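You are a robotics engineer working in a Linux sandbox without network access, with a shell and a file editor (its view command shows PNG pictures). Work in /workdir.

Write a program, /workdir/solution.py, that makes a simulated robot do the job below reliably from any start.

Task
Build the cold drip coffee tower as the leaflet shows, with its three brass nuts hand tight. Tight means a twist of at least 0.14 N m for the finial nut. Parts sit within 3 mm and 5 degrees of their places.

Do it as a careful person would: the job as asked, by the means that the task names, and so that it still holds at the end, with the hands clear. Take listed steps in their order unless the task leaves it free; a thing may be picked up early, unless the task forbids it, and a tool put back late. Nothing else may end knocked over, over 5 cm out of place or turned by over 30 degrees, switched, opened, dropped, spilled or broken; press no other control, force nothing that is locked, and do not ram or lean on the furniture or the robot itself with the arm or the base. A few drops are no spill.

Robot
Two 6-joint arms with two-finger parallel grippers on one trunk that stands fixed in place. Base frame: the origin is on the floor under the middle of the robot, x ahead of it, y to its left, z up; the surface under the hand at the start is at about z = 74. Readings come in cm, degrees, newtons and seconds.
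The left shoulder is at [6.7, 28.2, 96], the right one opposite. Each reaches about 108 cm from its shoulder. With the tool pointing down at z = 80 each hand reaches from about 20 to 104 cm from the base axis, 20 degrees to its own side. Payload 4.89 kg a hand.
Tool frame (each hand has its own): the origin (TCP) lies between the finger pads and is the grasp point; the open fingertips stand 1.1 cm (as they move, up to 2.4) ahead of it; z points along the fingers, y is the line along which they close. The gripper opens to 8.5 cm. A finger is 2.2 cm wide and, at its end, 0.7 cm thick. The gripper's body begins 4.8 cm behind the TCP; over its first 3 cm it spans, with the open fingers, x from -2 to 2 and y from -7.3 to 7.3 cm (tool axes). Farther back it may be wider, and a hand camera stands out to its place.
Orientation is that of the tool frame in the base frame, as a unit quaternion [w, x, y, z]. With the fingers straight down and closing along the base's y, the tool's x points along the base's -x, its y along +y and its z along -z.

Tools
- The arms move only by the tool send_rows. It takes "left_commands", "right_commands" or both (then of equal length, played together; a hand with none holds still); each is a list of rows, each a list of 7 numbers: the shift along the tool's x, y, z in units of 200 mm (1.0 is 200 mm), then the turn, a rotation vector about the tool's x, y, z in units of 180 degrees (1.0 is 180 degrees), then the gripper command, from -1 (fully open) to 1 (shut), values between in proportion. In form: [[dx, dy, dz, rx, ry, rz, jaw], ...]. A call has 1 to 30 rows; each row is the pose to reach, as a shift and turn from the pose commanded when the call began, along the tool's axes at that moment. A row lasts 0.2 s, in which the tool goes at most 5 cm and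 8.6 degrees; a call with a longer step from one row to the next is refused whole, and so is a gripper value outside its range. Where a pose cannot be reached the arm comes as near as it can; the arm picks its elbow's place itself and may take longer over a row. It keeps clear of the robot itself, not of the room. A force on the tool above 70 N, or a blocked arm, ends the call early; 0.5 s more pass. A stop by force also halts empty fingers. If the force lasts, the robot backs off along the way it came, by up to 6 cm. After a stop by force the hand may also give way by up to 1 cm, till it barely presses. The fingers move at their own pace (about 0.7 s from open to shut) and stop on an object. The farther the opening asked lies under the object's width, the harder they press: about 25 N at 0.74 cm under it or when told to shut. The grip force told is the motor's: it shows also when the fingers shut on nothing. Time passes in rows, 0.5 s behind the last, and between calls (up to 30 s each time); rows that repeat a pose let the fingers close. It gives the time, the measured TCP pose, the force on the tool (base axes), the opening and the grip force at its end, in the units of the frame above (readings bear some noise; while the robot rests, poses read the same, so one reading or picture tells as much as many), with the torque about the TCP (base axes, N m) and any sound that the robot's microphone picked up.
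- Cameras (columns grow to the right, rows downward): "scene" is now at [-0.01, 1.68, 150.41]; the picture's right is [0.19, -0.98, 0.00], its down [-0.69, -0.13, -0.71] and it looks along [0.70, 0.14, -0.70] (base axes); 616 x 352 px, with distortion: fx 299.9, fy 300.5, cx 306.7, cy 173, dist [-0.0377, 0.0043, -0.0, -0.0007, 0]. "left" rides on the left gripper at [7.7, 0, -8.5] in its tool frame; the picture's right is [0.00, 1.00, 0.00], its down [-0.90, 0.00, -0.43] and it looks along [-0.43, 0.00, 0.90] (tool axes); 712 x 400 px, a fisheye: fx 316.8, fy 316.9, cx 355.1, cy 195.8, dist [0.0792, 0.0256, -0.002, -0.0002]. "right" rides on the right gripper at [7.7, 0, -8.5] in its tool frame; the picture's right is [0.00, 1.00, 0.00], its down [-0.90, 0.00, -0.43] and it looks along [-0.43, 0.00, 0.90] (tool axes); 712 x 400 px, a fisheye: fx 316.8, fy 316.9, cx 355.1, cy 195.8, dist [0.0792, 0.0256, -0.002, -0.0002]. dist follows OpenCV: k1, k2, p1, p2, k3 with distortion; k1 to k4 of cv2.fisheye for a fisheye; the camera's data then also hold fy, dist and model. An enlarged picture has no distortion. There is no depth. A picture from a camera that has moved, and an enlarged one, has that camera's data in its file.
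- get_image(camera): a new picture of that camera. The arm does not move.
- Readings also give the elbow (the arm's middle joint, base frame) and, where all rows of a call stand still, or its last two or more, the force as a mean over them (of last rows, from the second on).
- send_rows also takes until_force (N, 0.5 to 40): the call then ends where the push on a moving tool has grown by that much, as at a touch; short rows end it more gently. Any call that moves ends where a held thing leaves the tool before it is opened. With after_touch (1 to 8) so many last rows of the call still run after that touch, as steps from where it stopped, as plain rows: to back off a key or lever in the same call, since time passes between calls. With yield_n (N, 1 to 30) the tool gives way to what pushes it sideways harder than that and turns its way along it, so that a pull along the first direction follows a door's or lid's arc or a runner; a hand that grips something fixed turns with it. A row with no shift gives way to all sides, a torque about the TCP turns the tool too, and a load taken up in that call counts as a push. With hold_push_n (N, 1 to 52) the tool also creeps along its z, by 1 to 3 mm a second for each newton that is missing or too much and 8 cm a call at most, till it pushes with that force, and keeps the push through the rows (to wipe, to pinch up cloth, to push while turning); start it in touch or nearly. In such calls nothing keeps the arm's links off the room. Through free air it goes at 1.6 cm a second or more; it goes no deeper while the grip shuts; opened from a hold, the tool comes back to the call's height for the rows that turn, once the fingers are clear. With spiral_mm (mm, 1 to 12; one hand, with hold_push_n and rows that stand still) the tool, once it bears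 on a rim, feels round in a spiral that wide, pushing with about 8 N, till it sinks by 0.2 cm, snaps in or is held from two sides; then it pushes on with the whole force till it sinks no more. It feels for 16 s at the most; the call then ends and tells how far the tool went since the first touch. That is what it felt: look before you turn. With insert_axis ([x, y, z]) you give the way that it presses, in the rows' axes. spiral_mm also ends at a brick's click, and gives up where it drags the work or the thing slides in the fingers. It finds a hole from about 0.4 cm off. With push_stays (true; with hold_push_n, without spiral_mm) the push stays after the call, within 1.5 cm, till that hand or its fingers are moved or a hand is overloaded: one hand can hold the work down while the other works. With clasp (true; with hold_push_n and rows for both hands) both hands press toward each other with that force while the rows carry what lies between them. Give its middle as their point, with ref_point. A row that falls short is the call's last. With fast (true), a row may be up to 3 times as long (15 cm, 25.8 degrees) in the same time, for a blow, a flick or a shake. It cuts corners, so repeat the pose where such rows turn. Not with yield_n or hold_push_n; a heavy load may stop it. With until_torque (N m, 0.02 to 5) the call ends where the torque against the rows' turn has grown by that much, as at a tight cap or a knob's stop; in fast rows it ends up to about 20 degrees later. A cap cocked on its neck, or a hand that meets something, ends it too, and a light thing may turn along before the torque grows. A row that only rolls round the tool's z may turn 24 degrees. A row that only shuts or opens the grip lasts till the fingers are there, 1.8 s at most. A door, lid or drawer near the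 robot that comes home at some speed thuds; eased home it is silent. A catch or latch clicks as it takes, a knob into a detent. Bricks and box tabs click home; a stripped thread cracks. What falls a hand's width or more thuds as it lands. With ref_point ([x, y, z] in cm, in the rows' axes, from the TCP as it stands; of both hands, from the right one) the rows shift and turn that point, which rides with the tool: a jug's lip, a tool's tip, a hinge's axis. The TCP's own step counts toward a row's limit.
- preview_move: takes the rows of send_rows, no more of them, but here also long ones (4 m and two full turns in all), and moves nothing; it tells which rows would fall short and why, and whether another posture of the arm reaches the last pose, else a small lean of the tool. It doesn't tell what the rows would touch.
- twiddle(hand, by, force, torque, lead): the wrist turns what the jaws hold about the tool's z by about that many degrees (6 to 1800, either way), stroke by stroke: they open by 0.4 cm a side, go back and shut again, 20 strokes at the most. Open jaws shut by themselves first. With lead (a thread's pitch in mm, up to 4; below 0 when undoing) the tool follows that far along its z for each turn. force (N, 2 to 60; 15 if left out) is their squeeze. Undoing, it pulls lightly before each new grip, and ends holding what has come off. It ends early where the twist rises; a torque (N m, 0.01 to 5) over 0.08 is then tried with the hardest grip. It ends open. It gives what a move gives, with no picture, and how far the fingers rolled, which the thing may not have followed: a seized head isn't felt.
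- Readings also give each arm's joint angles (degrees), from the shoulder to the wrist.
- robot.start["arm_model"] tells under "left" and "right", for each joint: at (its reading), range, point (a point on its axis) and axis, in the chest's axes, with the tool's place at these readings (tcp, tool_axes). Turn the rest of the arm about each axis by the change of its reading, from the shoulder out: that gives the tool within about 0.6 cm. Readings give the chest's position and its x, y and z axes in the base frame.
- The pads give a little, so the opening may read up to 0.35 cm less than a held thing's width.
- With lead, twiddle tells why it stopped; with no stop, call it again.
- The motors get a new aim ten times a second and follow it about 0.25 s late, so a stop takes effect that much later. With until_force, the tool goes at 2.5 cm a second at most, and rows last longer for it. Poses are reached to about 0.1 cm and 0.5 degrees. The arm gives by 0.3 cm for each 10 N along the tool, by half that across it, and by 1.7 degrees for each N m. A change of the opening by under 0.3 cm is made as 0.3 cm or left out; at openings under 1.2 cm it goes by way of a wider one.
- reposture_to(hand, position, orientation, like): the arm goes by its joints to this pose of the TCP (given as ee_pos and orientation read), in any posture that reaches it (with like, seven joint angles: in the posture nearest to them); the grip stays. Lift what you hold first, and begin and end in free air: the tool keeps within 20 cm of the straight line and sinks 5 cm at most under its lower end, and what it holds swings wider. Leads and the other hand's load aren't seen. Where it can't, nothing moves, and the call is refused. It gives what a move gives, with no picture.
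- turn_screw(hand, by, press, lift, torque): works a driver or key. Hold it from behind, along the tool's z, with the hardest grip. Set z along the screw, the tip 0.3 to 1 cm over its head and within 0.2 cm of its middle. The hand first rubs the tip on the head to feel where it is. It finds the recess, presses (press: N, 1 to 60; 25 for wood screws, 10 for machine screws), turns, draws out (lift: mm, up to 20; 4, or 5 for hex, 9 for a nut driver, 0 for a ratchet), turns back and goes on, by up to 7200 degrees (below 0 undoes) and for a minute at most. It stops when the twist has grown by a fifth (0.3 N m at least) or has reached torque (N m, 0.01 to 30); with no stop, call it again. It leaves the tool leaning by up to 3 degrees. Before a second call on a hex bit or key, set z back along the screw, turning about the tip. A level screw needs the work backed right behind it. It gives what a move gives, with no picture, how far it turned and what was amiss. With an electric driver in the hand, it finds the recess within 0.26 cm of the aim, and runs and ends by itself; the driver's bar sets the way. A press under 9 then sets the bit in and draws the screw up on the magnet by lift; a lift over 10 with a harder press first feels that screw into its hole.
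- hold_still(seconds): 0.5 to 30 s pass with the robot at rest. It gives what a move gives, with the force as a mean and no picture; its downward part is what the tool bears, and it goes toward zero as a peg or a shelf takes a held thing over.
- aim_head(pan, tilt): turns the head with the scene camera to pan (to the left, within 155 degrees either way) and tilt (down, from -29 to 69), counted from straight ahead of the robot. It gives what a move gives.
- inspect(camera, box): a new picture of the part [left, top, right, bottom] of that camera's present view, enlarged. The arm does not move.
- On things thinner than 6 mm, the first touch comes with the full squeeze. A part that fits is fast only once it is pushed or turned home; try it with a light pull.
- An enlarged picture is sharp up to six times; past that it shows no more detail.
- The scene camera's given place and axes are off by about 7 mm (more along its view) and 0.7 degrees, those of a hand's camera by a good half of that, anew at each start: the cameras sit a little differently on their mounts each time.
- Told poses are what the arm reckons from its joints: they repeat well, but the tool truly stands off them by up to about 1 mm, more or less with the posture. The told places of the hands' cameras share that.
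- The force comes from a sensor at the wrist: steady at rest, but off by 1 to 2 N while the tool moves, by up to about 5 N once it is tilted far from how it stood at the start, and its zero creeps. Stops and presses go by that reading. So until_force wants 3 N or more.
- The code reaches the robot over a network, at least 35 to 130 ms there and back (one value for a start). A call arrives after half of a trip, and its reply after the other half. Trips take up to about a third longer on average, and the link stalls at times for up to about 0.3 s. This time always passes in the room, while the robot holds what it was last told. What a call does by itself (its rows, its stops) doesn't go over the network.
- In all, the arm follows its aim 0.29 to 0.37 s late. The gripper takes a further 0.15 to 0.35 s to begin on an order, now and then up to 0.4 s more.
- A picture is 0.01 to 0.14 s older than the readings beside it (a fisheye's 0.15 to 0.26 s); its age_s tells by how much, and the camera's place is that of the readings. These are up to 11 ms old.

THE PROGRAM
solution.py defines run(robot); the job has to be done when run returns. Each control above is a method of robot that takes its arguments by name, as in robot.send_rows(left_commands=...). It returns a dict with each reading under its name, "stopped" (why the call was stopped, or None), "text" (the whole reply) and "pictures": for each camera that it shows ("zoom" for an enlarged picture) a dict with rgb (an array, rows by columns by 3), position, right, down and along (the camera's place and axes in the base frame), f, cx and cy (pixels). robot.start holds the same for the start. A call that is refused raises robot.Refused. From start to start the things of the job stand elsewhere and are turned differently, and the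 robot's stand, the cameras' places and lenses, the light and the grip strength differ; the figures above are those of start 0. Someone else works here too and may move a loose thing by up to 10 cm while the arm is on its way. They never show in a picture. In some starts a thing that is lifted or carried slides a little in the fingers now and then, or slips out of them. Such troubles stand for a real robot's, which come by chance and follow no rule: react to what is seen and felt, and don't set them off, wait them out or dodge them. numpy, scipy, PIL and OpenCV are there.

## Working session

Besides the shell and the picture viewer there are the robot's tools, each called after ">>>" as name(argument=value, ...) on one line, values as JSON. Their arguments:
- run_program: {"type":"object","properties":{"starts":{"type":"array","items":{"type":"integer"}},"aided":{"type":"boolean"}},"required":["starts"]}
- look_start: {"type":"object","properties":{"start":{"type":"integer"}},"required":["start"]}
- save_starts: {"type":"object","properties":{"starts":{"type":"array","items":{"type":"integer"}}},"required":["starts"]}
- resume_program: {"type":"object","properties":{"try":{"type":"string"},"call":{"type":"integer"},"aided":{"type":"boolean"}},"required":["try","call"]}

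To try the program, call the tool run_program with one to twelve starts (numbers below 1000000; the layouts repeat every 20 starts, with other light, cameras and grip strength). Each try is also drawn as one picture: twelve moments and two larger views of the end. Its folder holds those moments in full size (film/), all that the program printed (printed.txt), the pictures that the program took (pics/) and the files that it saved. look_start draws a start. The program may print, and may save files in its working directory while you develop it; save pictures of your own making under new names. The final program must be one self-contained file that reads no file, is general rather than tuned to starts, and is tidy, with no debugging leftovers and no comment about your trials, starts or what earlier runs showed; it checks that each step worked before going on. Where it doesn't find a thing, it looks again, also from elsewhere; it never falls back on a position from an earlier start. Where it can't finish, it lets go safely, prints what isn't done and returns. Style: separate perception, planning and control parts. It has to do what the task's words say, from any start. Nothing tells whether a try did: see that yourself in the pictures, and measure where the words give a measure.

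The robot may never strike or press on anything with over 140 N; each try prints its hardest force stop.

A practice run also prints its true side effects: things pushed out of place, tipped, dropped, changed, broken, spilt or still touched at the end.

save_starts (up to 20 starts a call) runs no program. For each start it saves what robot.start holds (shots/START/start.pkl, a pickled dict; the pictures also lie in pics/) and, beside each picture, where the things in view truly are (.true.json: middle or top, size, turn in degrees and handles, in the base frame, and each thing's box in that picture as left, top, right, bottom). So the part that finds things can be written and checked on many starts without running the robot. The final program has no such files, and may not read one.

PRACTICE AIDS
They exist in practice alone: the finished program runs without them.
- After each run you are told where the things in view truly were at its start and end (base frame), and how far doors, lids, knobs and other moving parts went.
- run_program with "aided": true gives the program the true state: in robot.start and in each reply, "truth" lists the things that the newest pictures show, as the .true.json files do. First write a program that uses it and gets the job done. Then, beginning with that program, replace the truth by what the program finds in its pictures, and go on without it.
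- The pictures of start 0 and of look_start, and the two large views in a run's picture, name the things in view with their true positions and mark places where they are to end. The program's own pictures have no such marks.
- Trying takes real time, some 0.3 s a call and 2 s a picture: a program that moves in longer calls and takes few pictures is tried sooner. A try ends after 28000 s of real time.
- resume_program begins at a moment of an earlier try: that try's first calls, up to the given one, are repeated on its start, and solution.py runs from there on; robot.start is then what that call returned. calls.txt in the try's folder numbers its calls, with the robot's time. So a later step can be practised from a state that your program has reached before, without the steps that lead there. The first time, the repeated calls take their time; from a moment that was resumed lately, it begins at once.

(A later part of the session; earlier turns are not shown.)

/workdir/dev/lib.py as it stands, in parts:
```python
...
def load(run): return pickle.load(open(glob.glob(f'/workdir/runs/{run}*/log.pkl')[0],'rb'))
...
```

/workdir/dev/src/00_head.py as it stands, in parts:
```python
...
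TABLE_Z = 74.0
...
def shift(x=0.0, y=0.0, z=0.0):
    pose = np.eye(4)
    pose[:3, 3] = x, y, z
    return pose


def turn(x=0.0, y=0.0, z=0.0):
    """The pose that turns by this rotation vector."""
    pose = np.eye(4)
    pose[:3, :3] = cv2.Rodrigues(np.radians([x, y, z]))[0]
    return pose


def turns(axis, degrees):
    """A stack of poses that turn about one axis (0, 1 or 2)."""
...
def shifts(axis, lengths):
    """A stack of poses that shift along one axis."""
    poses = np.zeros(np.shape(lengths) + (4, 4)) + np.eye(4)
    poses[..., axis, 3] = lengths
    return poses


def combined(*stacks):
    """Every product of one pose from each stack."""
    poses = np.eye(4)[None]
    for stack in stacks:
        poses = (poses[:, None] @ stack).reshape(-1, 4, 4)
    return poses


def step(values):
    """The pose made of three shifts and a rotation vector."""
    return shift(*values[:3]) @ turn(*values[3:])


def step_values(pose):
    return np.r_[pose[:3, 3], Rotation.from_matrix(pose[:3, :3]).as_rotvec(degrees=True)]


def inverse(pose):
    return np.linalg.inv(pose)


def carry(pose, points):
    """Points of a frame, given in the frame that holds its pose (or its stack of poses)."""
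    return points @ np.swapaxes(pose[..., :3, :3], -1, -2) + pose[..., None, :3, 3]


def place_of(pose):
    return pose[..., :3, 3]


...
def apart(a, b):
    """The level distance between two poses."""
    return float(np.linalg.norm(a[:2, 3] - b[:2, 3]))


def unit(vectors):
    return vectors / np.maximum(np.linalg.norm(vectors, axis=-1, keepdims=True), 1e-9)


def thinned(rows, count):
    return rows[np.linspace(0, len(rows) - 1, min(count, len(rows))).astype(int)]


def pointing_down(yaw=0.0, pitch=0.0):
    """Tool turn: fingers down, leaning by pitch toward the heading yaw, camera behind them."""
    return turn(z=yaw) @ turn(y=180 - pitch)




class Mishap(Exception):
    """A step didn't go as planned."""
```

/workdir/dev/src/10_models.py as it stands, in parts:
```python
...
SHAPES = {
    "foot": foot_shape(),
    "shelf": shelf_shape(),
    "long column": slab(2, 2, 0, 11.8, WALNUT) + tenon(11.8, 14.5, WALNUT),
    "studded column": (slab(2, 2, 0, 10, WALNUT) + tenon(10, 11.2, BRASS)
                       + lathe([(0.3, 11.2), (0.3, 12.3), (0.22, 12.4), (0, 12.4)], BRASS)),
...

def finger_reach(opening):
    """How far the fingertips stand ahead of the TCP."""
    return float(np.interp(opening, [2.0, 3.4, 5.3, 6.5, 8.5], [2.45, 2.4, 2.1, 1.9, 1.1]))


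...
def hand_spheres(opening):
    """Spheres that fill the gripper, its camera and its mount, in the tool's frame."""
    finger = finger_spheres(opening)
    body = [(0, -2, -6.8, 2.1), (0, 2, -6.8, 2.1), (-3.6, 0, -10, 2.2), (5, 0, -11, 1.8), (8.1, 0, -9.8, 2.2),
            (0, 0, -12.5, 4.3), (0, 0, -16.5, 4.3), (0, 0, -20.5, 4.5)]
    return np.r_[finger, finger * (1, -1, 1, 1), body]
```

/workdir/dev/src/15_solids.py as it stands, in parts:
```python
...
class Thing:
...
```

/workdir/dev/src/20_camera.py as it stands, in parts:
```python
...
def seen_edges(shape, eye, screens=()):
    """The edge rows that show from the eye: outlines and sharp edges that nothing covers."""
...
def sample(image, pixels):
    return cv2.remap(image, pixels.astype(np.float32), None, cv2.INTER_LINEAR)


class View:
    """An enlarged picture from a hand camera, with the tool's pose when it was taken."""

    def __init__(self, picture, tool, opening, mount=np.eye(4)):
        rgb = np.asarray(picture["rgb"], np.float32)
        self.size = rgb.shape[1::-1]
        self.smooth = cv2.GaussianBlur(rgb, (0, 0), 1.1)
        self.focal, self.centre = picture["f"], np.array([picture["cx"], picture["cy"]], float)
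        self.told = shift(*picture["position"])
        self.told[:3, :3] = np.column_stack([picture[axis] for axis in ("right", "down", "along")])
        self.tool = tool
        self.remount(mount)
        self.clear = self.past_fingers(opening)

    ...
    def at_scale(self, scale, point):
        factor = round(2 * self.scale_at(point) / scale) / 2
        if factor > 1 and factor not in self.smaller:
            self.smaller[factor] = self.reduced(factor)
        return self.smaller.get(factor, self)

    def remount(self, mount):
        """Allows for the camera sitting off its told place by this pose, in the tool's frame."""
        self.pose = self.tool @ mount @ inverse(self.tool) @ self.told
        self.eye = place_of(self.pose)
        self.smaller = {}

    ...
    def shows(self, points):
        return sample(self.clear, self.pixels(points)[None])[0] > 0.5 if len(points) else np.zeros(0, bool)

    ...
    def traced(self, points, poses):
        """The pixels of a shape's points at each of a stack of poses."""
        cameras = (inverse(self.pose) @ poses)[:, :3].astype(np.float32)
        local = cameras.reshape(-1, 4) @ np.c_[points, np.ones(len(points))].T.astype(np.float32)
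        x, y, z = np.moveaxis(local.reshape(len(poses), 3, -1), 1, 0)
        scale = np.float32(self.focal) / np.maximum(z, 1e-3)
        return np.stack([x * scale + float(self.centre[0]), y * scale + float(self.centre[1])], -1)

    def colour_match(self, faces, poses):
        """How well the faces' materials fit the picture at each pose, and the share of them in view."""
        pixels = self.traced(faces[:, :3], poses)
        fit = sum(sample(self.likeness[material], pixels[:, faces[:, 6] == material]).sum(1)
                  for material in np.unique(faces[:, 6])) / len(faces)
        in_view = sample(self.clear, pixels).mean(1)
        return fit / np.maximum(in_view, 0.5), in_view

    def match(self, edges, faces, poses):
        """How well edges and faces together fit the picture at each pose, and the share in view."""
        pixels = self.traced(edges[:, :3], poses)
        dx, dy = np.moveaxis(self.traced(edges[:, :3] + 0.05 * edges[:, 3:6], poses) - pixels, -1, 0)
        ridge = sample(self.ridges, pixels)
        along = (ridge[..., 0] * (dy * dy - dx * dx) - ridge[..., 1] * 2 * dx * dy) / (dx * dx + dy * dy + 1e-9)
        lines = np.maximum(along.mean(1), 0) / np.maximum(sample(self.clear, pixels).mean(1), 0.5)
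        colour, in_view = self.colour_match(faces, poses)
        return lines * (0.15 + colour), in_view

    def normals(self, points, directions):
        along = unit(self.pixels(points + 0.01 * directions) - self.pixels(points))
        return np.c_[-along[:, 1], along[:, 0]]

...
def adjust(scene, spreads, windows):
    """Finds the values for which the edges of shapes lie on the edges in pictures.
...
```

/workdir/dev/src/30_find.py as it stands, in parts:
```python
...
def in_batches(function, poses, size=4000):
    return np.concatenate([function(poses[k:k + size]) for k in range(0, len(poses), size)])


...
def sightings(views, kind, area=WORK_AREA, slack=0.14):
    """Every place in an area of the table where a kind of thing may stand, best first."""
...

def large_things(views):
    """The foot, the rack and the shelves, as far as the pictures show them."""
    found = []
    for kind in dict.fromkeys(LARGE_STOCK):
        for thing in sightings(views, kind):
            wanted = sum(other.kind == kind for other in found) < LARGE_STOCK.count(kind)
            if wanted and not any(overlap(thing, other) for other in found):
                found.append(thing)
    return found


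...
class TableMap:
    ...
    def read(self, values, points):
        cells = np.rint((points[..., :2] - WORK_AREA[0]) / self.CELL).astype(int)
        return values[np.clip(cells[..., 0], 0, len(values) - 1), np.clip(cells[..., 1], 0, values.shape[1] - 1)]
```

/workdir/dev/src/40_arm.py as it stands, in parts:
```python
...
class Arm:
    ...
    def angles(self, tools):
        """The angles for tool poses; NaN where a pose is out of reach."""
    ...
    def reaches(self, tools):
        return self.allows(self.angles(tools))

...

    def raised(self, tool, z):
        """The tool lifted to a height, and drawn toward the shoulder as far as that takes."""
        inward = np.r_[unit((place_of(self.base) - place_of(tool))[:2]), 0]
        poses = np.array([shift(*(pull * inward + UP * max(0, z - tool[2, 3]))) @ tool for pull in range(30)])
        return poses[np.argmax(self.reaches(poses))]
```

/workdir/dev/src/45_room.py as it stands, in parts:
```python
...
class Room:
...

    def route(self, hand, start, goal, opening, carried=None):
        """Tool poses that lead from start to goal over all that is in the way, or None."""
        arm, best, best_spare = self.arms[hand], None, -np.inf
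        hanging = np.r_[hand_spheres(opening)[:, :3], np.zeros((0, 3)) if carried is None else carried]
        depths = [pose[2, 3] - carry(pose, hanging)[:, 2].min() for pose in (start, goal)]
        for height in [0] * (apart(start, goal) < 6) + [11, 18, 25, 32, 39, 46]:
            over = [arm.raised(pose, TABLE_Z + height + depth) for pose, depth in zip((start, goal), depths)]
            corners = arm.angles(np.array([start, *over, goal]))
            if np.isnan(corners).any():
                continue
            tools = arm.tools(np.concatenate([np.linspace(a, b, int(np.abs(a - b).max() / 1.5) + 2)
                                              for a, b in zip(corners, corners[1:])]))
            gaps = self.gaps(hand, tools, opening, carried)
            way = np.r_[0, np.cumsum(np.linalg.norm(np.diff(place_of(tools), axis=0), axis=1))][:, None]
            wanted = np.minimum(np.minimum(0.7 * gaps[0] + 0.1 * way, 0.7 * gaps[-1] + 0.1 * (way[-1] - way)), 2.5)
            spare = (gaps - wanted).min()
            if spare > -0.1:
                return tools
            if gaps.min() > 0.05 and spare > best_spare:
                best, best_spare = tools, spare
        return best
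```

```bash
cd /workdir && cat dev/lib.py dev/base.py dev/simplan.py dev/simall.sh dev/mont.py; echo ------; cat solution.py | head -150; ls runs; ls start0 start0/pics
```

```text
import glob,pickle,sys,time,json
sys.path.insert(0,'/workdir/dev')
from mont import mont
for f in sorted(glob.glob('/workdir/dev/src/*.py')): exec(compile(open(f).read(),f,'exec'))
np.set_printoptions(suppress=True,precision=3,linewidth=200)
def load(run): return pickle.load(open(glob.glob(f'/workdir/runs/{run}*/log.pkl')[0],'rb'))
def tool_of(r,h):
    w,x,y,z=r[h+'_orientation']; T=shift(*r[h+'_ee_pos']); T[:3,:3]=Rotation.from_quat([x,y,z,w]).as_matrix(); return T
def view_of(p,mount=np.eye(4)):
    v=View(p,tool_of(p['pose'],p['hand']),p['pose'][p['hand']+'_width'],mount); v.hand=p['hand']; v.raw=p; v.rgb=p['rgb']; return v
def overlay(v,shape,pose,screens=(),im=None,col=(0,255,0),gain=True,r=3):
    if im is None:
        im=v.rgb[:,:,::-1].copy()
        if gain: im=(255*(im/np.percentile(im,99)).clip(0,1)**0.7).astype(np.uint8)
    e=seen_edges(shape.at(pose),v.eye,screens)
    for a,b in v.pixels(e[:,:3]):
        if abs(a)<5000 and abs(b)<5000: cv2.circle(im,(int(round(a*4)),int(round(b*4))),r,col,-1,cv2.LINE_AA,2)
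    return im
def survey_log(s): return pickle.load(open(glob.glob(f'/workdir/runs/01[23]_start{s}/log.pkl')[0],'rb'))
def start_of(s): return pickle.load(open(f'/workdir/shots/{s}/start.pkl','rb'))
NAMES={'tower foot':'foot','tower shelf':'shelf','carafe funnel':'funnel','amber grounds barrel':'barrel','drip spreader':'spreader','drip valve':'valve'}
def truth_of(s):
    return [dict(t,name=NAMES.get(t['name'],t['name'])) for t in json.load(open(f'/workdir/shots/{s}/pics/000_scene.true.json'))['things']]
def plan_view(views,k=5,z=74.5):
    X,Y=np.meshgrid(np.arange(120,52,-1/k),np.arange(84,-62,-1/k),indexing='ij')
    P=np.stack([X,Y,np.full_like(X,z)],-1); out=np.zeros(X.shape+(3,),np.uint8); best=np.full(X.shape,1e9)
    for v in views:
        px=v.pixels(P); d=np.abs(Y-v.eye[1]); d[sample(v.clear,px)<0.5]=1e9
        im=(255*(v.rgb/np.percentile(v.rgb.reshape(-1,3),75,axis=0)*0.7).clip(0,1)).astype(np.uint8)
        w=cv2.remap(im,px.astype(np.float32),None,cv2.INTER_AREA); m=d<best; out[m]=w[m]; best[m]=d[m]
    return out[:,:,::-1].copy()
def true_pose(t):
    c=t['centre']; P=shift(c[0],c[1],t['foot_top_z'][0])@turn(z=t['yaw'])
    if t['name']=='foot': P=P@inverse(FOOT_MIDDLE)
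    if t['name']=='shelf': P=shift(c[0],c[1],c[2]-0.6)@turn(z=t['yaw'])@inverse(SHELF_MIDDLE)
    return P
import math, pickle, time
import numpy as np, cv2
from scipy.spatial.transform import Rotation as Rot

def q2R(q):
    return Rot.from_quat([q[1],q[2],q[3],q[0]]).as_matrix()
def Rz(a): 
    c,s=math.cos(math.radians(a)),math.sin(math.radians(a)); return np.array([[c,-s,0],[s,c,0],[0,0,1.]])
def Ry(a):
    c,s=math.cos(math.radians(a)),math.sin(math.radians(a)); return np.array([[c,0,s],[0,1.,0],[-s,0,c]])
def Rx(a):
    c,s=math.cos(math.radians(a)),math.sin(math.radians(a)); return np.array([[1.,0,0],[0,c,-s],[0,s,c]])
DOWN=np.diag([-1.,1.,-1.])
def toolR(yaw,pitch=0): return Rz(yaw)@Ry(-pitch)@DOWN
def wrap(a): return (a+180)%360-180
def unit(v): return v/np.linalg.norm(v)

class Kin:
    """q = heading, upper arm lean, elbow, wrist pitch, wrist swing, roll (own convention)"""
    def __init__(s,start,hand):
        m=start['arm_model'][hand]; c=np.array(start['chest position'])
        keep=[i for i,r in enumerate(m['range']) if r[1]>r[0]]
        s.keep=keep
        s.P=np.array(m['point'])[keep]+c; s.A=np.array([unit(np.array(m['axis'][i])) for i in keep]); s.at=np.array(m['at'])[keep]
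        s.rng=np.array(m['range'])[keep]; s.tcp=np.array(m['tcp'])+c; s.R=np.array(m['tool_axes']).T
    def fk(s,q):
        R=np.eye(3); t=np.zeros(3); pts=[]; ax=[]
        for P,A,d in zip(s.P,s.A,np.radians(q-s.at)):
            pts.append(R@P+t); ax.append(R@A)
            Ri=Rot.from_rotvec(A*d).as_matrix(); t=t+R@(P-Ri@P); R=R@Ri
        return R@s.tcp+t,R@s.R,np.array(pts),np.array(ax)
    def ik(s,p,R,q0):
        q=np.array(q0,float)
        for it in range(80):
            pp,RR,pts,ax=s.fk(q)
            e=np.r_[p-pp,20*Rot.from_matrix(R@RR.T).as_rotvec()]
            if np.linalg.norm(e)<0.01: return q
            J=np.vstack([np.cross(ax,pp-pts).T,20*ax.T])
            dq=np.degrees(np.linalg.solve(J.T@J+1.0*np.eye(6),J.T@e))
            dq*=min(1,20/np.abs(dq).max())
            q=q+dq; q[5]=wrap(q[5]); q[:5]=np.clip(q[:5],s.rng[:5,0],s.rng[:5,1])
        return None

def cam_axes(pic): return np.array([pic['right'],pic['down'],pic['along']],float).T
def project(pic,X):
    c=(np.asarray(X,float)-pic['position'])@cam_axes(pic)
    x,y=c[...,0]/c[...,2],c[...,1]/c[...,2]
    m=pic.get('model')
    if m=='fisheye':
        r=np.hypot(x,y)+1e-12; t=np.arctan2(np.hypot(c[...,0],c[...,1]),c[...,2]); k=pic['dist']
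        td=t*(1+k[0]*t**2+k[1]*t**4+k[2]*t**6+k[3]*t**8); rr=np.hypot(c[...,0],c[...,1])+1e-12; x,y=c[...,0]*td/rr,c[...,1]*td/rr
    elif m=='radial':
        k1,k2,p1,p2,k3=pic['dist']; r2=x*x+y*y; g=1+k1*r2+k2*r2**2+k3*r2**3
        x,y=x*g+2*p1*x*y+p2*(r2+2*x*x),y*g+p1*(r2+2*y*y)+2*p2*x*y
    return np.stack([pic['f']*x+pic['cx'],pic.get('fy',pic['f'])*y+pic['cy']],-1)

class Bot:
    def __init__(s,robot):
        s.r=robot; s.last=robot.start
        s.jaw={'left':-1,'right':-1}
        s.kin={h:Kin(robot.start,h) for h in s.jaw}
        s.log=[]
        s.mount={}
        for h in s.jaw:
            pic=dict(robot.start['pictures'][h]); p,R=s.pose(h)
            s.mount[h]=(R.T@(pic['position']-p),R.T@cam_axes(pic),pic)
    def pose(s,h):
        return np.array(s.last[h+'_ee_pos']),q2R(s.last[h+'_orientation'])
    def q(s,h): return np.array(s.last[h+'_joint angles'])[s.kin[h].keep]
    def rows(s,h,poses,**kw):
        while poses:
            p0,R0=s.pose(h)
            rows=[[*(R0.T@(p-p0)/20),*(Rot.from_matrix(R0.T@R).as_rotvec(degrees=True)/180),s.jaw[h]] for p,R in poses[:20]]
            poses=poses[20:]
            s.last=s.r.send_rows(**{h+'_commands':[[float(x) for x in r] for r in rows]},**kw)
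            if s.last['stopped']: print('STOP',s.last['stopped']); break
        return s.last
    def move(s,h,p,R=None,jaw=None,step=4.0,hold=1,**kw):
        if jaw is not None: s.jaw[h]=jaw
        p=np.array(p,float); p0,R0=s.pose(h)
        if R is None: R=R0
        rv=Rot.from_matrix(R0.T@R).as_rotvec(degrees=True)
        n=int(max(1,math.ceil(np.linalg.norm(p-p0)/step),math.ceil(np.linalg.norm(rv)/7.5)))
        poses=[(p0+(p-p0)*k/n,R0@Rot.from_rotvec(rv*k/n,degrees=True).as_matrix()) for k in range(1,n+1)]
        return s.rows(h,poses+[poses[-1]]*hold,**kw)
    def jmove(s,h,p,R,jaw=None):
        if jaw is not None: s.jaw[h]=jaw
        k=s.kin[h]; q0=s.q(h); p=np.array(p,float)
        q1=k.ik(p,R,q0)
        if q1 is None or abs(q1[5])>174: print('no ik',h,p,q1); return None
        n=4
        while True:
            P=[k.fk(q0+(q1-q0)*i/n)[:2] for i in range(n+1)]
            if max(np.linalg.norm(a[0]-b[0]) for a,b in zip(P,P[1:]))<4.2 and max(Rot.from_matrix(a[1].T@b[1]).magnitude() for a,b in zip(P,P[1:]))<math.radians(7.5): break
            n+=2
        s.rows(h,P[1:]+[(p,R)])
        return s.move(h,p,R)
    def grip(s,h,w):
        s.jaw[h]=float(np.clip(1-2*w/8.5,-1,1))
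        s.last=s.r.send_rows(**{h+'_commands':[[0,0,0,0,0,0,s.jaw[h]]]}); return s.last
    def cam(s,h):
        p,R=s.pose(h); t,A,pic=s.mount[h]; d=dict(pic); M=R@A
        d.update(position=p+R@t,right=M[:,0],down=M[:,1],along=M[:,2]); return d
    def keep(s,tag,h,r,key):
        pic=dict(r['pictures'][key]); pic.update(tag=tag,hand=h,pose={k:v for k,v in s.last.items() if k not in('pictures','text','arm_model','truth')},truth=r.get('truth')); s.log.append(pic); return pic
    def shot(s,h,tag=''):
        return s.keep(tag,h,s.r.get_image(camera=h),h)
    def zoom(s,h,c,rad,tag=''):
        c=np.array(c,float); cam=s.cam(h)
        d=np.array([[i,j,k] for i in(-1,0,1) for j in(-1,0,1) for k in(-1,0,1) if i or j or k],float); d/=np.linalg.norm(d,axis=1)[:,None]
        uv=project(cam,c+rad*d); lo=uv.min(0); hi=uv.max(0)
        box=[int(max(0,lo[0])),int(max(0,lo[1])),int(min(711,hi[0])),int(min(399,hi[1]))]
        try: return s.keep(tag,h,s.r.inspect(camera=h,box=box),'zoom')
        except s.r.Refused as e: print('refused',box,e)
    def zbox(s,h,box,tag=''):
        return s.keep(tag,h,s.r.inspect(camera=h,box=box),'zoom')
    def aim(s,h,c,dist,yaw,pitch,off=20):
        """pose whose camera sees c at dist, off degrees from tool z toward the fingers"""
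        R=toolR(yaw,pitch); ray=R@np.array([-math.sin(math.radians(off)),0,math.cos(math.radians(off))])
        return np.array(c)-dist*ray-R@np.array([7.7,0,-8.5]),R
    def save(s,name='log.pkl'):
        pickle.dump(s.log,open(name,'wb'))
exec(open('/workdir/dev/lib.py').read())
S=pickle.load(open('/workdir/dev/stock.pkl','rb')); MP=pickle.load(open('/workdir/dev/maps.pkl','rb'))
def room_of(s):
    st=start_of(s); th=[Thing(*t) for t in S[s] if t[0]!='leaflet']; tm=TableMap.__new__(TableMap); vars(tm).update(MP[s])
    th+=columns_on(next(t for t in th if t.kind=='rack'))
    return Room({h:Arm(st,h) for h in HANDS},th,tm)
def do(room,m,hover,log):
    t=m.thing; T=t.pose@m.spin@m.grasp.tool; a=T@shift(z=-m.grasp.back_off); G=m.seat@m.grasp.tool
    if room.route(m.hand,HOMES[m.hand],a,m.grasp.width+1.4) is None: log.append('NOROUTE-IN')
    car=carry(inverse(m.grasp.tool),thinned(SHAPES[t.kind].edges,80)[:,:3])
    if room.imagined([t]).route(m.hand,shift(z=first_lift(t.kind))@T,shift(z=hover)@G,m.grasp.width,car) is None: log.append('NOROUTE-CARRY')
    if t.kind=='shelf' and t.pose[2,3]>74.4: room.table.add_clutter(t)
    t.pose=m.seat
    if room.route(m.hand,shift(z=hover)@G,HOMES[m.hand],m.grasp.width+.9) is None: log.append('NOROUTE-OUT')
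def sim(s,jit=0):
    room=room_of(s); foot=room.of_kind('foot')[0]; log=[]; t0=time.time(); p0=place_of(foot.pose)[:2].round()
    try:
        for it in range(20):
            tow=plan_tow(room,foot)
            if tow is None: break
            if tow.in_the_way:
                m=freeing_move(room,tow.in_the_way[0],keep_off=tow.path)
                do(room,m,hover_height(m.thing.kind),log); log.append('park '+m.thing.kind)
            else:
                h=unit((tow.path[-1]@tow.post-tow.path[0]@tow.post)[:2,3]); m=peg_moves(room,foot,tow.post,h)[0]
                foot.pose=tow.path[min(10,len(tow.path)-1)]; log.append(f'T{m.hand[0]}{m.grasp.pitch or ""}')
        log.append(f'{p0}->{place_of(foot.pose)[:2].round()}'); foot.built_in=True
        stages=list(LEAFLET)
        for it in range(50):
            if not stages: break
            m,st=next_move(room,stages); do(room,m,st.hover if st else hover_height(m.thing.kind),log)
            if st: m.thing.built_in=True; stages=[x for x in stages if x is not st]
            log.append(f'{m.thing.kind[:4] if st else m.thing.kind[:5].upper()}:{m.hand[0]}{m.grasp.pitch or ""}')
    except Mishap as e: log.append('!!!'+str(e))
    print(s,round(time.time()-t0),' '.join(log),flush=True)
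if __name__=='__main__':
    for s in sys.argv[1:]: sim(int(s))
export OMP_NUM_THREADS=1 OPENBLAS_NUM_THREADS=1; cd /workdir; (python dev/simplan.py 0 1 2 3 4 5 6 7 8 9 > /tmp/p0.txt 2>&1 & python dev/simplan.py 10 11 12 13 14 15 16 17 18 19 > /tmp/p1.txt 2>&1; wait); cat /tmp/p0.txt /tmp/p1.txt
import sys,cv2,numpy as np
def mont(files,out,cols=2,scale=1.0,label=True):
    ims=[cv2.imread(f) if isinstance(f,str) else f for f in files]
    if scale!=1: ims=[cv2.resize(i,None,fx=scale,fy=scale,interpolation=cv2.INTER_CUBIC if scale>1 else cv2.INTER_AREA) for i in ims]
    h=max(i.shape[0] for i in ims); w=max(i.shape[1] for i in ims)
    rows=(len(ims)+cols-1)//cols
    M=np.zeros((rows*h,cols*w,3),np.uint8)
    for k,i in enumerate(ims):
        i=i.copy()
        if label and isinstance(files[k],str): cv2.putText(i,files[k].split('/')[-1],(3,14),0,0.5,(0,255,0),1)
        M[k//cols*h:k//cols*h+i.shape[0],k%cols*w:k%cols*w+i.shape[1]]=i
    cv2.imwrite(out,M)
if __name__=='__main__':
    mont(sys.argv[4:],sys.argv[1],int(sys.argv[2]),float(sys.argv[3]))
------
import math, pickle, time
import numpy as np, cv2
from scipy.spatial.transform import Rotation as Rot

def q2R(q):
    return Rot.from_quat([q[1],q[2],q[3],q[0]]).as_matrix()
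def Rz(a): 
    c,s=math.cos(math.radians(a)),math.sin(math.radians(a)); return np.array([[c,-s,0],[s,c,0],[0,0,1.]])
def Ry(a):
    c,s=math.cos(math.radians(a)),math.sin(math.radians(a)); return np.array([[c,0,s],[0,1.,0],[-s,0,c]])
def Rx(a):
    c,s=math.cos(math.radians(a)),math.sin(math.radians(a)); return np.array([[1.,0,0],[0,c,-s],[0,s,c]])
DOWN=np.diag([-1.,1.,-1.])
def toolR(yaw,pitch=0): return Rz(yaw)@Ry(-pitch)@DOWN
def wrap(a): return (a+180)%360-180
def unit(v): return v/np.linalg.norm(v)

class Kin:
    """q = heading, upper arm lean, elbow, wrist pitch, wrist swing, roll (own convention)"""
    def __init__(s,start,hand):
        m=start['arm_model'][hand]; c=np.array(start['chest position'])
        keep=[i for i,r in enumerate(m['range']) if r[1]>r[0]]
        s.keep=keep
        s.P=np.array(m['point'])[keep]+c; s.A=np.array([unit(np.array(m['axis'][i])) for i in keep]); s.at=np.array(m['at'])[keep]
        s.rng=np.array(m['range'])[keep]; s.tcp=np.array(m['tcp'])+c; s.R=np.array(m['tool_axes']).T
    def fk(s,q):
        R=np.eye(3); t=np.zeros(3); pts=[]; ax=[]
        for P,A,d in zip(s.P,s.A,np.radians(q-s.at)):
            pts.append(R@P+t); ax.append(R@A)
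            Ri=Rot.from_rotvec(A*d).as_matrix(); t=t+R@(P-Ri@P); R=R@Ri
        return R@s.tcp+t,R@s.R,np.array(pts),np.array(ax)
    def ik(s,p,R,q0):
        q=np.array(q0,float)
        for it in range(80):
            pp,RR,pts,ax=s.fk(q)
            e=np.r_[p-pp,20*Rot.from_matrix(R@RR.T).as_rotvec()]
            if np.linalg.norm(e)<0.01: return q
            J=np.vstack([np.cross(ax,pp-pts).T,20*ax.T])
            dq=np.degrees(np.linalg.solve(J.T@J+1.0*np.eye(6),J.T@e))
            dq*=min(1,20/np.abs(dq).max())
            q=q+dq; q[5]=wrap(q[5]); q[:5]=np.clip(q[:5],s.rng[:5,0],s.rng[:5,1])
        return None

def cam_axes(pic): return np.array([pic['right'],pic['down'],pic['along']],float).T
def project(pic,X):
    c=(np.asarray(X,float)-pic['position'])@cam_axes(pic)
    x,y=c[...,0]/c[...,2],c[...,1]/c[...,2]
    m=pic.get('model')
    if m=='fisheye':
        r=np.hypot(x,y)+1e-12; t=np.arctan2(np.hypot(c[...,0],c[...,1]),c[...,2]); k=pic['dist']
        td=t*(1+k[0]*t**2+k[1]*t**4+k[2]*t**6+k[3]*t**8); rr=np.hypot(c[...,0],c[...,1])+1e-12; x,y=c[...,0]*td/rr,c[...,1]*td/rr
    elif m=='radial':
        k1,k2,p1,p2,k3=pic['dist']; r2=x*x+y*y; g=1+k1*r2+k2*r2**2+k3*r2**3
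        x,y=x*g+2*p1*x*y+p2*(r2+2*x*x),y*g+p1*(r2+2*y*y)+2*p2*x*y
    return np.stack([pic['f']*x+pic['cx'],pic.get('fy',pic['f'])*y+pic['cy']],-1)

class Bot:
    def __init__(s,robot):
        s.r=robot; s.last=robot.start
        s.jaw={'left':-1,'right':-1}
        s.kin={h:Kin(robot.start,h) for h in s.jaw}
        s.log=[]
        s.mount={}
        for h in s.jaw:
            pic=dict(robot.start['pictures'][h]); p,R=s.pose(h)
            s.mount[h]=(R.T@(pic['position']-p),R.T@cam_axes(pic),pic)
    def pose(s,h):
        return np.array(s.last[h+'_ee_pos']),q2R(s.last[h+'_orientation'])
    def q(s,h): return np.array(s.last[h+'_joint angles'])[s.kin[h].keep]
    def rows(s,h,poses,**kw):
        while poses:
            p0,R0=s.pose(h)
            rows=[[*(R0.T@(p-p0)/20),*(Rot.from_matrix(R0.T@R).as_rotvec(degrees=True)/180),s.jaw[h]] for p,R in poses[:20]]
            poses=poses[20:]
            s.last=s.r.send_rows(**{h+'_commands':[[float(x) for x in r] for r in rows]},**kw)
            if s.last['stopped']: print('STOP',s.last['stopped']); break
        return s.last
    def move(s,h,p,R=None,jaw=None,step=4.0,hold=1,**kw):
        if jaw is not None: s.jaw[h]=jaw
        p=np.array(p,float); p0,R0=s.pose(h)
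        if R is None: R=R0
        rv=Rot.from_matrix(R0.T@R).as_rotvec(degrees=True)
        n=int(max(1,math.ceil(np.linalg.norm(p-p0)/step),math.ceil(np.linalg.norm(rv)/7.5)))
        poses=[(p0+(p-p0)*k/n,R0@Rot.from_rotvec(rv*k/n,degrees=True).as_matrix()) for k in range(1,n+1)]
        return s.rows(h,poses+[poses[-1]]*hold,**kw)
    def jmove(s,h,p,R,jaw=None):
        if jaw is not None: s.jaw[h]=jaw
        k=s.kin[h]; q0=s.q(h); p=np.array(p,float)
        q1=k.ik(p,R,q0)
        if q1 is None or abs(q1[5])>174: print('no ik',h,p,q1); return None
        n=4
        while True:
            P=[k.fk(q0+(q1-q0)*i/n)[:2] for i in range(n+1)]
            if max(np.linalg.norm(a[0]-b[0]) for a,b in zip(P,P[1:]))<4.2 and max(Rot.from_matrix(a[1].T@b[1]).magnitude() for a,b in zip(P,P[1:]))<math.radians(7.5): break
            n+=2
        s.rows(h,P[1:]+[(p,R)])
        return s.move(h,p,R)
    def grip(s,h,w):
        s.jaw[h]=float(np.clip(1-2*w/8.5,-1,1))
        s.last=s.r.send_rows(**{h+'_commands':[[0,0,0,0,0,0,s.jaw[h]]]}); return s.last
    def cam(s,h):
        p,R=s.pose(h); t,A,pic=s.mount[h]; d=dict(pic); M=R@A
        d.update(position=p+R@t,right=M[:,0],down=M[:,1],along=M[:,2]); return d
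    def keep(s,tag,h,r,key):
        pic=dict(r['pictures'][key]); pic.update(tag=tag,hand=h,pose={k:v for k,v in s.last.items() if k not in('pictures','text','arm_model','truth')},truth=r.get('truth')); s.log.append(pic); return pic
    def shot(s,h,tag=''):
        return s.keep(tag,h,s.r.get_image(camera=h),h)
    def zoom(s,h,c,rad,tag=''):
        c=np.array(c,float); cam=s.cam(h)
        d=np.array([[i,j,k] for i in(-1,0,1) for j in(-1,0,1) for k in(-1,0,1) if i or j or k],float); d/=np.linalg.norm(d,axis=1)[:,None]
        uv=project(cam,c+rad*d); lo=uv.min(0); hi=uv.max(0)
        box=[int(max(0,lo[0])),int(max(0,lo[1])),int(min(711,hi[0])),int(min(399,hi[1]))]
        try: return s.keep(tag,h,s.r.inspect(camera=h,box=box),'zoom')
        except s.r.Refused as e: print('refused',box,e)
    def zbox(s,h,box,tag=''):
        return s.keep(tag,h,s.r.inspect(camera=h,box=box),'zoom')
    def aim(s,h,c,dist,yaw,pitch,off=20):
        """pose whose camera sees c at dist, off degrees from tool z toward the fingers"""
        R=toolR(yaw,pitch); ray=R@np.array([-math.sin(math.radians(off)),0,math.cos(math.radians(off))])
        return np.array(c)-dist*ray-R@np.array([7.7,0,-8.5]),R
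    def save(s,name='log.pkl'):
        pickle.dump(s.log,open(name,'wb'))
def run(robot):
    b=Bot(robot)
    b.jmove('right',[45,-50,110],DOWN)
    for h,y,yaw in [('left',58,-90),('left',42,90),('left',22,90),('right',0,-90),('right',-20,-90),('right',-38,90)]:
        if (h,y)==('right',0): b.jmove('left',[45,50,110],DOWN)
        R=toolR(yaw,-12); p=np.array([83,y,116])+R@np.array([-7.7,0,8.5])
        b.jmove(h,p,R)
        b.zbox(h,[155,0,555,240],'sq')
    b.save()
002_start1
003_start0
004_start0
005_start0
006_start1
007_start1
008_start3
009_start10
009_start3
010_start3
011_start0
012_start0
012_start1
012_start2
012_start3
012_start4
012_start5
012_start6
012_start7
012_start8
012_start9
013_start10
013_start11
013_start12
013_start13
013_start14
013_start15
013_start16
013_start17
013_start18
013_start19
start0:
pics

start0/pics:
000_left.json
000_left.png
000_right.json
000_right.png
000_scene.json
000_scene.png
```

View /workdir/start0/pics/000_scene.png

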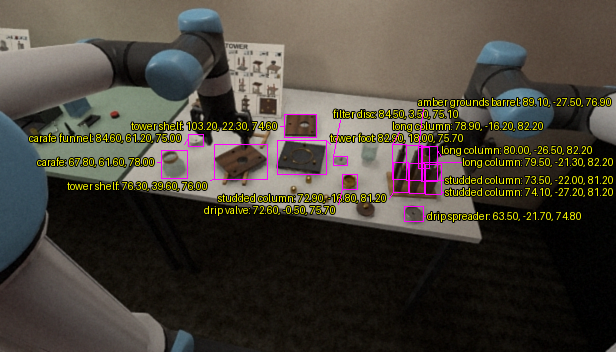

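```bash
cd /workdir && ls runs/011_start0 runs/011_start0/pics | head -40; cat runs/011_start0/calls.txt | head -30; head -c 700 runs/011_start0/pics/$(ls runs/011_start0/pics | grep json | tail -1); df -h /workdir | tail -1; python - <<'E'
import pickle
s=pickle.load(open('/workdir/shots/0/start.pkl','rb'))
print({k:v for k,v in s['pictures']['left'].items() if k!='rgb'})
print(s.keys())
E
```

```text
runs/011_start0:
calls.txt
film
film.png
log.pkl
pics
printed.txt
solution.py

runs/011_start0/pics:
000_left.json
000_left.png
000_right.json
000_right.png
000_scene.json
000_scene.png
006_zoom.json
006_zoom.png
011_zoom.json
011_zoom.png
015_zoom.json
015_zoom.png
016_zoom.json
016_zoom.png
017_zoom.json
017_zoom.png
024_zoom.json
024_zoom.png
027_zoom.json
027_zoom.png
032_zoom.json
032_zoom.png
1 2.9 s send_rows
2 4.0 s send_rows
3 7.7 s send_rows
4 8.8 s send_rows
5 8.9 s inspect
6 13.7 s send_rows
7 15.8 s send_rows
8 16.9 s send_rows
9 16.9 s inspect
10 19.0 s send_rows
11 20.1 s send_rows
12 20.2 s inspect
13 20.2 s inspect
14 20.3 s inspect
15 24.0 s send_rows
16 25.1 s send_rows
17 29.6 s send_rows
18 30.7 s send_rows
19 30.8 s inspect
20 33.0 s send_rows
21 34.1 s send_rows
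22 34.2 s inspect
23 38.9 s send_rows
24 41.0 s send_rows
25 42.1 s send_rows
26 42.2 s inspect
{"position": [81.98, -36.07, 115.96], "right": [-1.0, -0.0039, -0.002], "down": [-0.0042, 0.9889, 0.1485], "along": [0.0014, 0.1485, -0.9889], "f": 452.2, "cx": 356.1, "cy": 346.7, "age_s": 0.195}/dev/vda        252G  2.2G   80G   3% /
{'position': array([ 46.17,  31.17, 111.33]), 'right': array([-3.6e-03,  1.0e+00, -9.0e-04]), 'down': array([0.903 , 0.0036, 0.4297]), 'along': array([ 4.297e-01,  8.000e-04, -9.030e-01]), 'f': 316.8, 'cx': 355.1, 'cy': 195.8, 'fy': 316.9, 'dist': array([ 0.0792,  0.0256, -0.002 , -0.0002]), 'model': 'fisheye', 'age_s': 0.194}
dict_keys(['stopped', 'text', 'time_s', 'left_ee_pos', 'left_orientation', 'left_contact_force', 'left_ft_torque', 'left_width', 'left_grasp_force', 'left_joint angles', 'left_elbow', 'right_ee_pos', 'right_orientation', 'right_contact_force', 'right_ft_torque', 'right_width', 'right_grasp_force', 'right_joint angles', 'right_elbow', 'chest position', 'chest axes', 'head pan, tilt', 'pictures', 'arm_model'])
```

```bash
cd /workdir/dev/src && python - <<'E'
import re
s=open('00_head.py').read()
s=s.replace('''def inverse(pose):''','''def between(a, b, share):
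    return a @ step(share * step_values(inverse(a) @ b))


def inverse(pose):''')
s=s.replace('''



class Mishap(Exception):
    """A step didn't go as planned."""
''','''

class Mishap(Exception):
    """The job can't go on."""


class Setback(Exception):
    """A step didn't go as planned, but may be planned anew."""


''')
open('00_head.py','w').write(s)

s=open('45_room.py').read()
old=s[s.index('    def route('):]
new='''    def route(self, hand, start, goal, opening, carried=None):
        """Legs of tool poses that lead from start to goal over all that is in the way, or None."""
        arm, best, best_spare = self.arms[hand], None, -np.inf
        hanging = np.r_[hand_spheres(opening)[:, :3], np.zeros((0, 3)) if carried is None else carried]
        depths = [pose[2, 3] - carry(pose, hanging)[:, 2].min() for pose in (start, goal)]
        for height in [0] * (apart(start, goal) < 6) + [11, 18, 25, 32, 39, 46]:
            over = [arm.raised(pose, TABLE_Z + height + depth) for pose, depth in zip((start, goal), depths)]
            legs = [arm.line(start, over[0]), arm.sweep(*over), arm.line(over[1], goal)]
            tools = np.concatenate(legs)
            if np.isnan(arm.angles(tools)).any():
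                continue
            gaps = self.gaps(hand, tools, opening, carried)
            way = np.r_[0, np.cumsum(np.linalg.norm(np.diff(place_of(tools), axis=0), axis=1))][:, None]
            wanted = np.minimum(np.minimum(0.7 * gaps[0] + 0.1 * way, 0.7 * gaps[-1] + 0.1 * (way[-1] - way)), 2.5)
            spare = (gaps - wanted).min()
            if spare > -0.1:
                return legs
            if (gaps > np.minimum(np.minimum(gaps[0], gaps[-1]), 0.1) - 0.05).all() and spare > best_spare:
                best, best_spare = legs, spare
        return best

    def outlooks(self, hand, point, distance, pitches=(-12, 8, 28)):
        """Free tool poses from which a hand's camera sees a point past its open fingers."""
        tools = np.array([shift(*point) @ pointing_down(yaw, pitch) @ turn(y=-12) @ shift(z=-distance) @ turn(y=12)
                          @ shift(*-CAMERA_PLACE) for pitch in pitches for yaw in range(0, 360, 30)])
        tools = tools[self.arms[hand].reaches(tools)]
        return tools[self.gaps(hand, tools, WIDE_OPEN).min(1) > 2.5] if len(tools) else tools


def diverse(tools, count):
    """So many of the tool poses, turned as differently as can be."""
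    chosen = list(tools[:1])
    while len(chosen) < min(count, len(tools)):
        nearness = np.max([np.einsum("nij,ij->n", tools[:, :3, :3], tool[:3, :3]) for tool in chosen], 0)
        chosen.append(tools[nearness.argmin()])
    return chosen
'''
s=s.replace(old,new)
open('45_room.py','w').write(s)

s=open('40_arm.py').read()
s=s.replace('''    def raised(self, tool, z):''','''    def line(self, start, goal):
        """Tool poses along the straight way."""
        count = int(np.linalg.norm(place_of(goal - start)) / 1.5) + 2
        return np.array([between(start, goal, share) for share in np.linspace(0, 1, count)])

    def sweep(self, start, goal):
        """Tool poses along the way on which every joint turns evenly."""
        first, last = self.angles(start), self.angles(goal)
        return self.tools(np.linspace(first, last, int(np.nan_to_num(np.abs(last - first)).max() / 1.5) + 2))

    def raised(self, tool, z):''')
open('40_arm.py','w').write(s)

s=open('10_models.py').read()
s=s.replace('''def finger_reach(opening):''','''CAMERA_PLACE = np.array([7.7, 0.0, -8.5])
WIDE_OPEN = 8.5


def finger_reach(opening):''')
open('10_models.py','w').write(s)

s=open('30_find.py').read()
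s=s.replace('''def large_things(views):''','''def large_things(views, slack=0.14):''').replace("for thing in sightings(views, kind):","for thing in sightings(views, kind, slack=slack):")
open('30_find.py','w').write(s)
E
cat > 35_measure.py <<'E'


def screens_of(things):
    return [carry(thing.pose, SHAPES[thing.kind].triangles) for thing in things]


def scanned(view, kind, poses, scale, screens=()):
    """The one of some near poses at which a kind of thing's edges fit a picture best, and how well."""
    back = inverse(poses[len(poses) // 2])
    edges = seen_edges(SHAPES[kind], carry(back, view.eye[None])[0], [carry(back, screen) for screen in screens])
    edges = thinned(edges[view.shows(carry(poses[len(poses) // 2], edges[:, :3]))], 200)
    if len(edges) < 10:
        return poses[len(poses) // 2], 0.0
    small = view.at_scale(scale, place_of(poses[0]))
    scores = in_batches(lambda some: small.edge_match(edges, some), poses)
    return poses[scores.argmax()], float(scores.max())


def pinpointed(view, kind, pose, spreads, screens=()):
    """A nearly right pose made exact; the score is the share of the edges that were found."""
    values, share = adjust(lambda values: [(view, SHAPES[kind], pose @ step(values), screens)],
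                           spreads, (0.12, 0.08, 0.05))
    return Thing(kind, pose @ step(values), share)


def standing(view, thing, within, screens=()):
    """Where a thing that is expected within so many cm of its pose really stands."""
    pose, angular = thing.pose, thing.kind in ANGULAR
    for reach, pace, yaws in ((within, 0.12, np.arange(-6, 7, 1.5)), (0.15, 0.05, np.arange(-1, 1.1, 0.5))):
        offsets = np.arange(-round(reach / pace), round(reach / pace) + 1) * pace
        poses = pose @ combined(shifts(0, offsets), shifts(1, offsets), turns(2, yaws if angular else [0]))
        pose, _ = scanned(view, thing.kind, poses, 1.5 / pace, screens)
    loose = thing.kind == "shelf" and not thing.built_in
    spreads = [0.2, 0.2, *((0.2, 2, 2) if loose else (0.02, 0.05, 0.05)), 2 if angular else 0.01]
    return pinpointed(view, thing.kind, pose, spreads, screens)


def in_the_fingers(view, kind, grip):
    """How a part really sits in the fingers; grip is its expected pose in the tool's frame."""
    pose = view.tool @ grip
    for reach, pace in ((0.6, 0.12), (0.15, 0.05)):
        offsets = np.arange(-round(reach / pace), round(reach / pace) + 1) * pace
        slips = combined(shifts(0, offsets), shifts(2, offsets), turns(1, offsets * 10))
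        pose, _ = scanned(view, kind, view.tool @ slips @ inverse(view.tool) @ pose, 1.5 / pace)
    grip = inverse(view.tool) @ pose
    values, share = adjust(lambda values: [(view, SHAPES[kind], view.tool @ step(values) @ grip, ())],
                           [0.2, 0.06, 0.1, 0.3, 1.5, 0.5], (0.12, 0.08, 0.05))
    return Thing(kind, view.tool @ step(values) @ grip, share)


def camera_mount(views, foot, windows):
    """How a hand's camera sits off its told place, from its views of the foot; and the foot."""
    def mount(values):
        return shift(*CAMERA_PLACE) @ step(values[:6]) @ shift(*-CAMERA_PLACE)

    def scene(values):
        for view in views:
            view.remount(mount(values))
        return [(view, SHAPES["foot"], foot.pose @ step(values[6:]), ()) for view in views]

    values, share = adjust(scene, [0.4, 0.4, 0.4, 0.5, 0.5, 0.5, 1, 1, 0.03, 0.03, 0.03, 3], windows)
    return mount(values), Thing("foot", foot.pose @ step(values[6:]), share)
E
python - <<'E'
s=open('/workdir/dev/src/20_camera.py').read()
old=s[s.index('    def match(self'):s.index('    def normals(self')]
new='''    def edge_match(self, edges, poses):
        """How well the edges fit the picture at each pose."""
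        pixels = self.traced(edges[:, :3], poses)
        dx, dy = np.moveaxis(self.traced(edges[:, :3] + 0.05 * edges[:, 3:6], poses) - pixels, -1, 0)
        ridge = sample(self.ridges, pixels)
        along = (ridge[..., 0] * (dy * dy - dx * dx) - ridge[..., 1] * 2 * dx * dy) / (dx * dx + dy * dy + 1e-9)
        return np.maximum(along.mean(1), 0) / np.maximum(sample(self.clear, pixels).mean(1), 0.5)

    def match(self, edges, faces, poses):
        """How well edges and faces together fit the picture at each pose, and the share in view."""
        colour, in_view = self.colour_match(faces, poses)
        return self.edge_match(edges, poses) * (0.15 + colour), in_view

'''
open('/workdir/dev/src/20_camera.py','w').write(s.replace(old,new))
E
cat > 60_hand.py <<'E'


# ======================================================================================
# Control
# ======================================================================================

def paced(tools, stride):
    """Poses for rows along a way: they start and end softly and shift by the stride at most."""
    steps = np.array([step_values(inverse(a) @ b) for a, b in zip(tools, tools[1:])])
    lengths = np.maximum(np.linalg.norm(steps[:, :3], axis=1) / stride, np.linalg.norm(steps[:, 3:], axis=1) / 7)
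    marks = np.r_[0, np.cumsum(lengths + 1e-6)]
    if marks[-1] < 0.01:
        return [tools[-1]]
    pace = np.arange(1, math.ceil(marks[-1]) + 4)
    pace = np.minimum(np.minimum(pace, pace[::-1]), 4)
    places = np.interp(np.cumsum(pace) / pace.sum() * marks[-1], marks, np.arange(len(tools)))
    firsts = np.minimum(places.astype(int), len(tools) - 2)
    return [between(tools[first], tools[first + 1], place - first) for first, place in zip(firsts, places)]


class Hand:
    """One arm's moves, its gripper and its camera."""

    def __init__(self, robot, name):
        self.robot, self.name, self.reply = robot, name, robot.start
        self.opening, self.mount = WIDE_OPEN, np.eye(4)
        self.lens = robot.start["pictures"][name]
        self.camera = inverse(self.tool) @ camera_pose(self.lens)

    def reading(self, what):
        return np.array(self.reply[f"{self.name}_{what}"], float)

    @property
    def tool(self):
        pose = shift(*self.reading("ee_pos"))
        pose[:3, :3] = Rotation.from_quat(np.roll(self.reading("orientation"), -1)).as_matrix()
        return pose

    @property
    def width(self):
        return float(self.reading("width"))

    def send(self, tools, **options):
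        """Plays a row for each tool pose; returns why that was stopped, or None."""
        jaw = float(np.clip(1 - 2 * self.opening / WIDE_OPEN, -1, 1))
        for first in range(0, len(tools), 30):
            back = inverse(self.tool)
            rows = [[*map(float, step_values(back @ tool) / np.repeat([20, 180], 3)), jaw]
                    for tool in tools[first:first + 30]]
            self.reply = self.robot.send_rows(**{f"{self.name}_commands": rows}, **options)
            if self.reply["stopped"]:
                return self.reply["stopped"]
        return None

    def follow(self, legs, stride=4.0):
        """Goes through free air along legs of tool poses, and comes to rest."""
        tools = [tool for leg in legs for tool in paced(leg, stride)]
        return self.send(tools + tools[-1:] * 2)

    def glide(self, goal, stride=1.5):
        return self.follow([[self.tool, goal]], stride)

    def feel(self, goal, force, stride):
        """Goes straight toward a goal, but no farther than to a touch; returns why it stopped."""
        start = self.tool
        count = math.ceil(max(np.linalg.norm(place_of(goal - start)) / stride, 1))
        return self.send([between(start, goal, share) for share in np.linspace(0, 1, count + 1)[1:]] + [goal],
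                         until_force=force)

    def grip(self, opening):
        self.opening = min(opening, WIDE_OPEN)
        self.send([self.tool])

    def zoom(self, box):
        picture = self.robot.inspect(camera=self.name, box=[int(side) for side in box])["pictures"]["zoom"]
        return View(picture, self.tool, self.width, self.mount)

    def look(self, points):
        """An enlarged picture that takes in these points."""
        lens = self.lens
        x, y, z = carry(inverse(self.tool @ self.mount @ self.camera), points).T
        angle = np.arctan2(np.hypot(x, y), z)
        bent = angle * np.polyval([*lens["dist"][::-1], 1], angle ** 2)
        pixels = lens["f"] * bent[:, None] * unit(np.c_[x, y]) + (lens["cx"], lens["cy"])
        size = np.array(lens["rgb"].shape[1::-1])
        low, high = np.clip(pixels.min(0) - 8, 0, size - 20), np.clip(pixels.max(0) + 8, 20, size)
        return self.zoom([*low, *high])
E
python - <<'E'
s=open('/workdir/dev/src/20_camera.py').read()
s=s.replace('''        self.told = shift(*picture["position"])
        self.told[:3, :3] = np.column_stack([picture[axis] for axis in ("right", "down", "along")])
        self.tool = tool
''','''        self.told, self.tool = camera_pose(picture), tool
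''').replace('''class View:''','''def camera_pose(picture):
    pose = shift(*picture["position"])
    pose[:3, :3] = np.column_stack([picture[axis] for axis in ("right", "down", "along")])
    return pose


class View:''')
open('/workdir/dev/src/20_camera.py','w').write(s)
E
cd /workdir; sed -n 1,40p runs/011_start0/printed.txt | cut -c1-300
```

```text
(no output)
```

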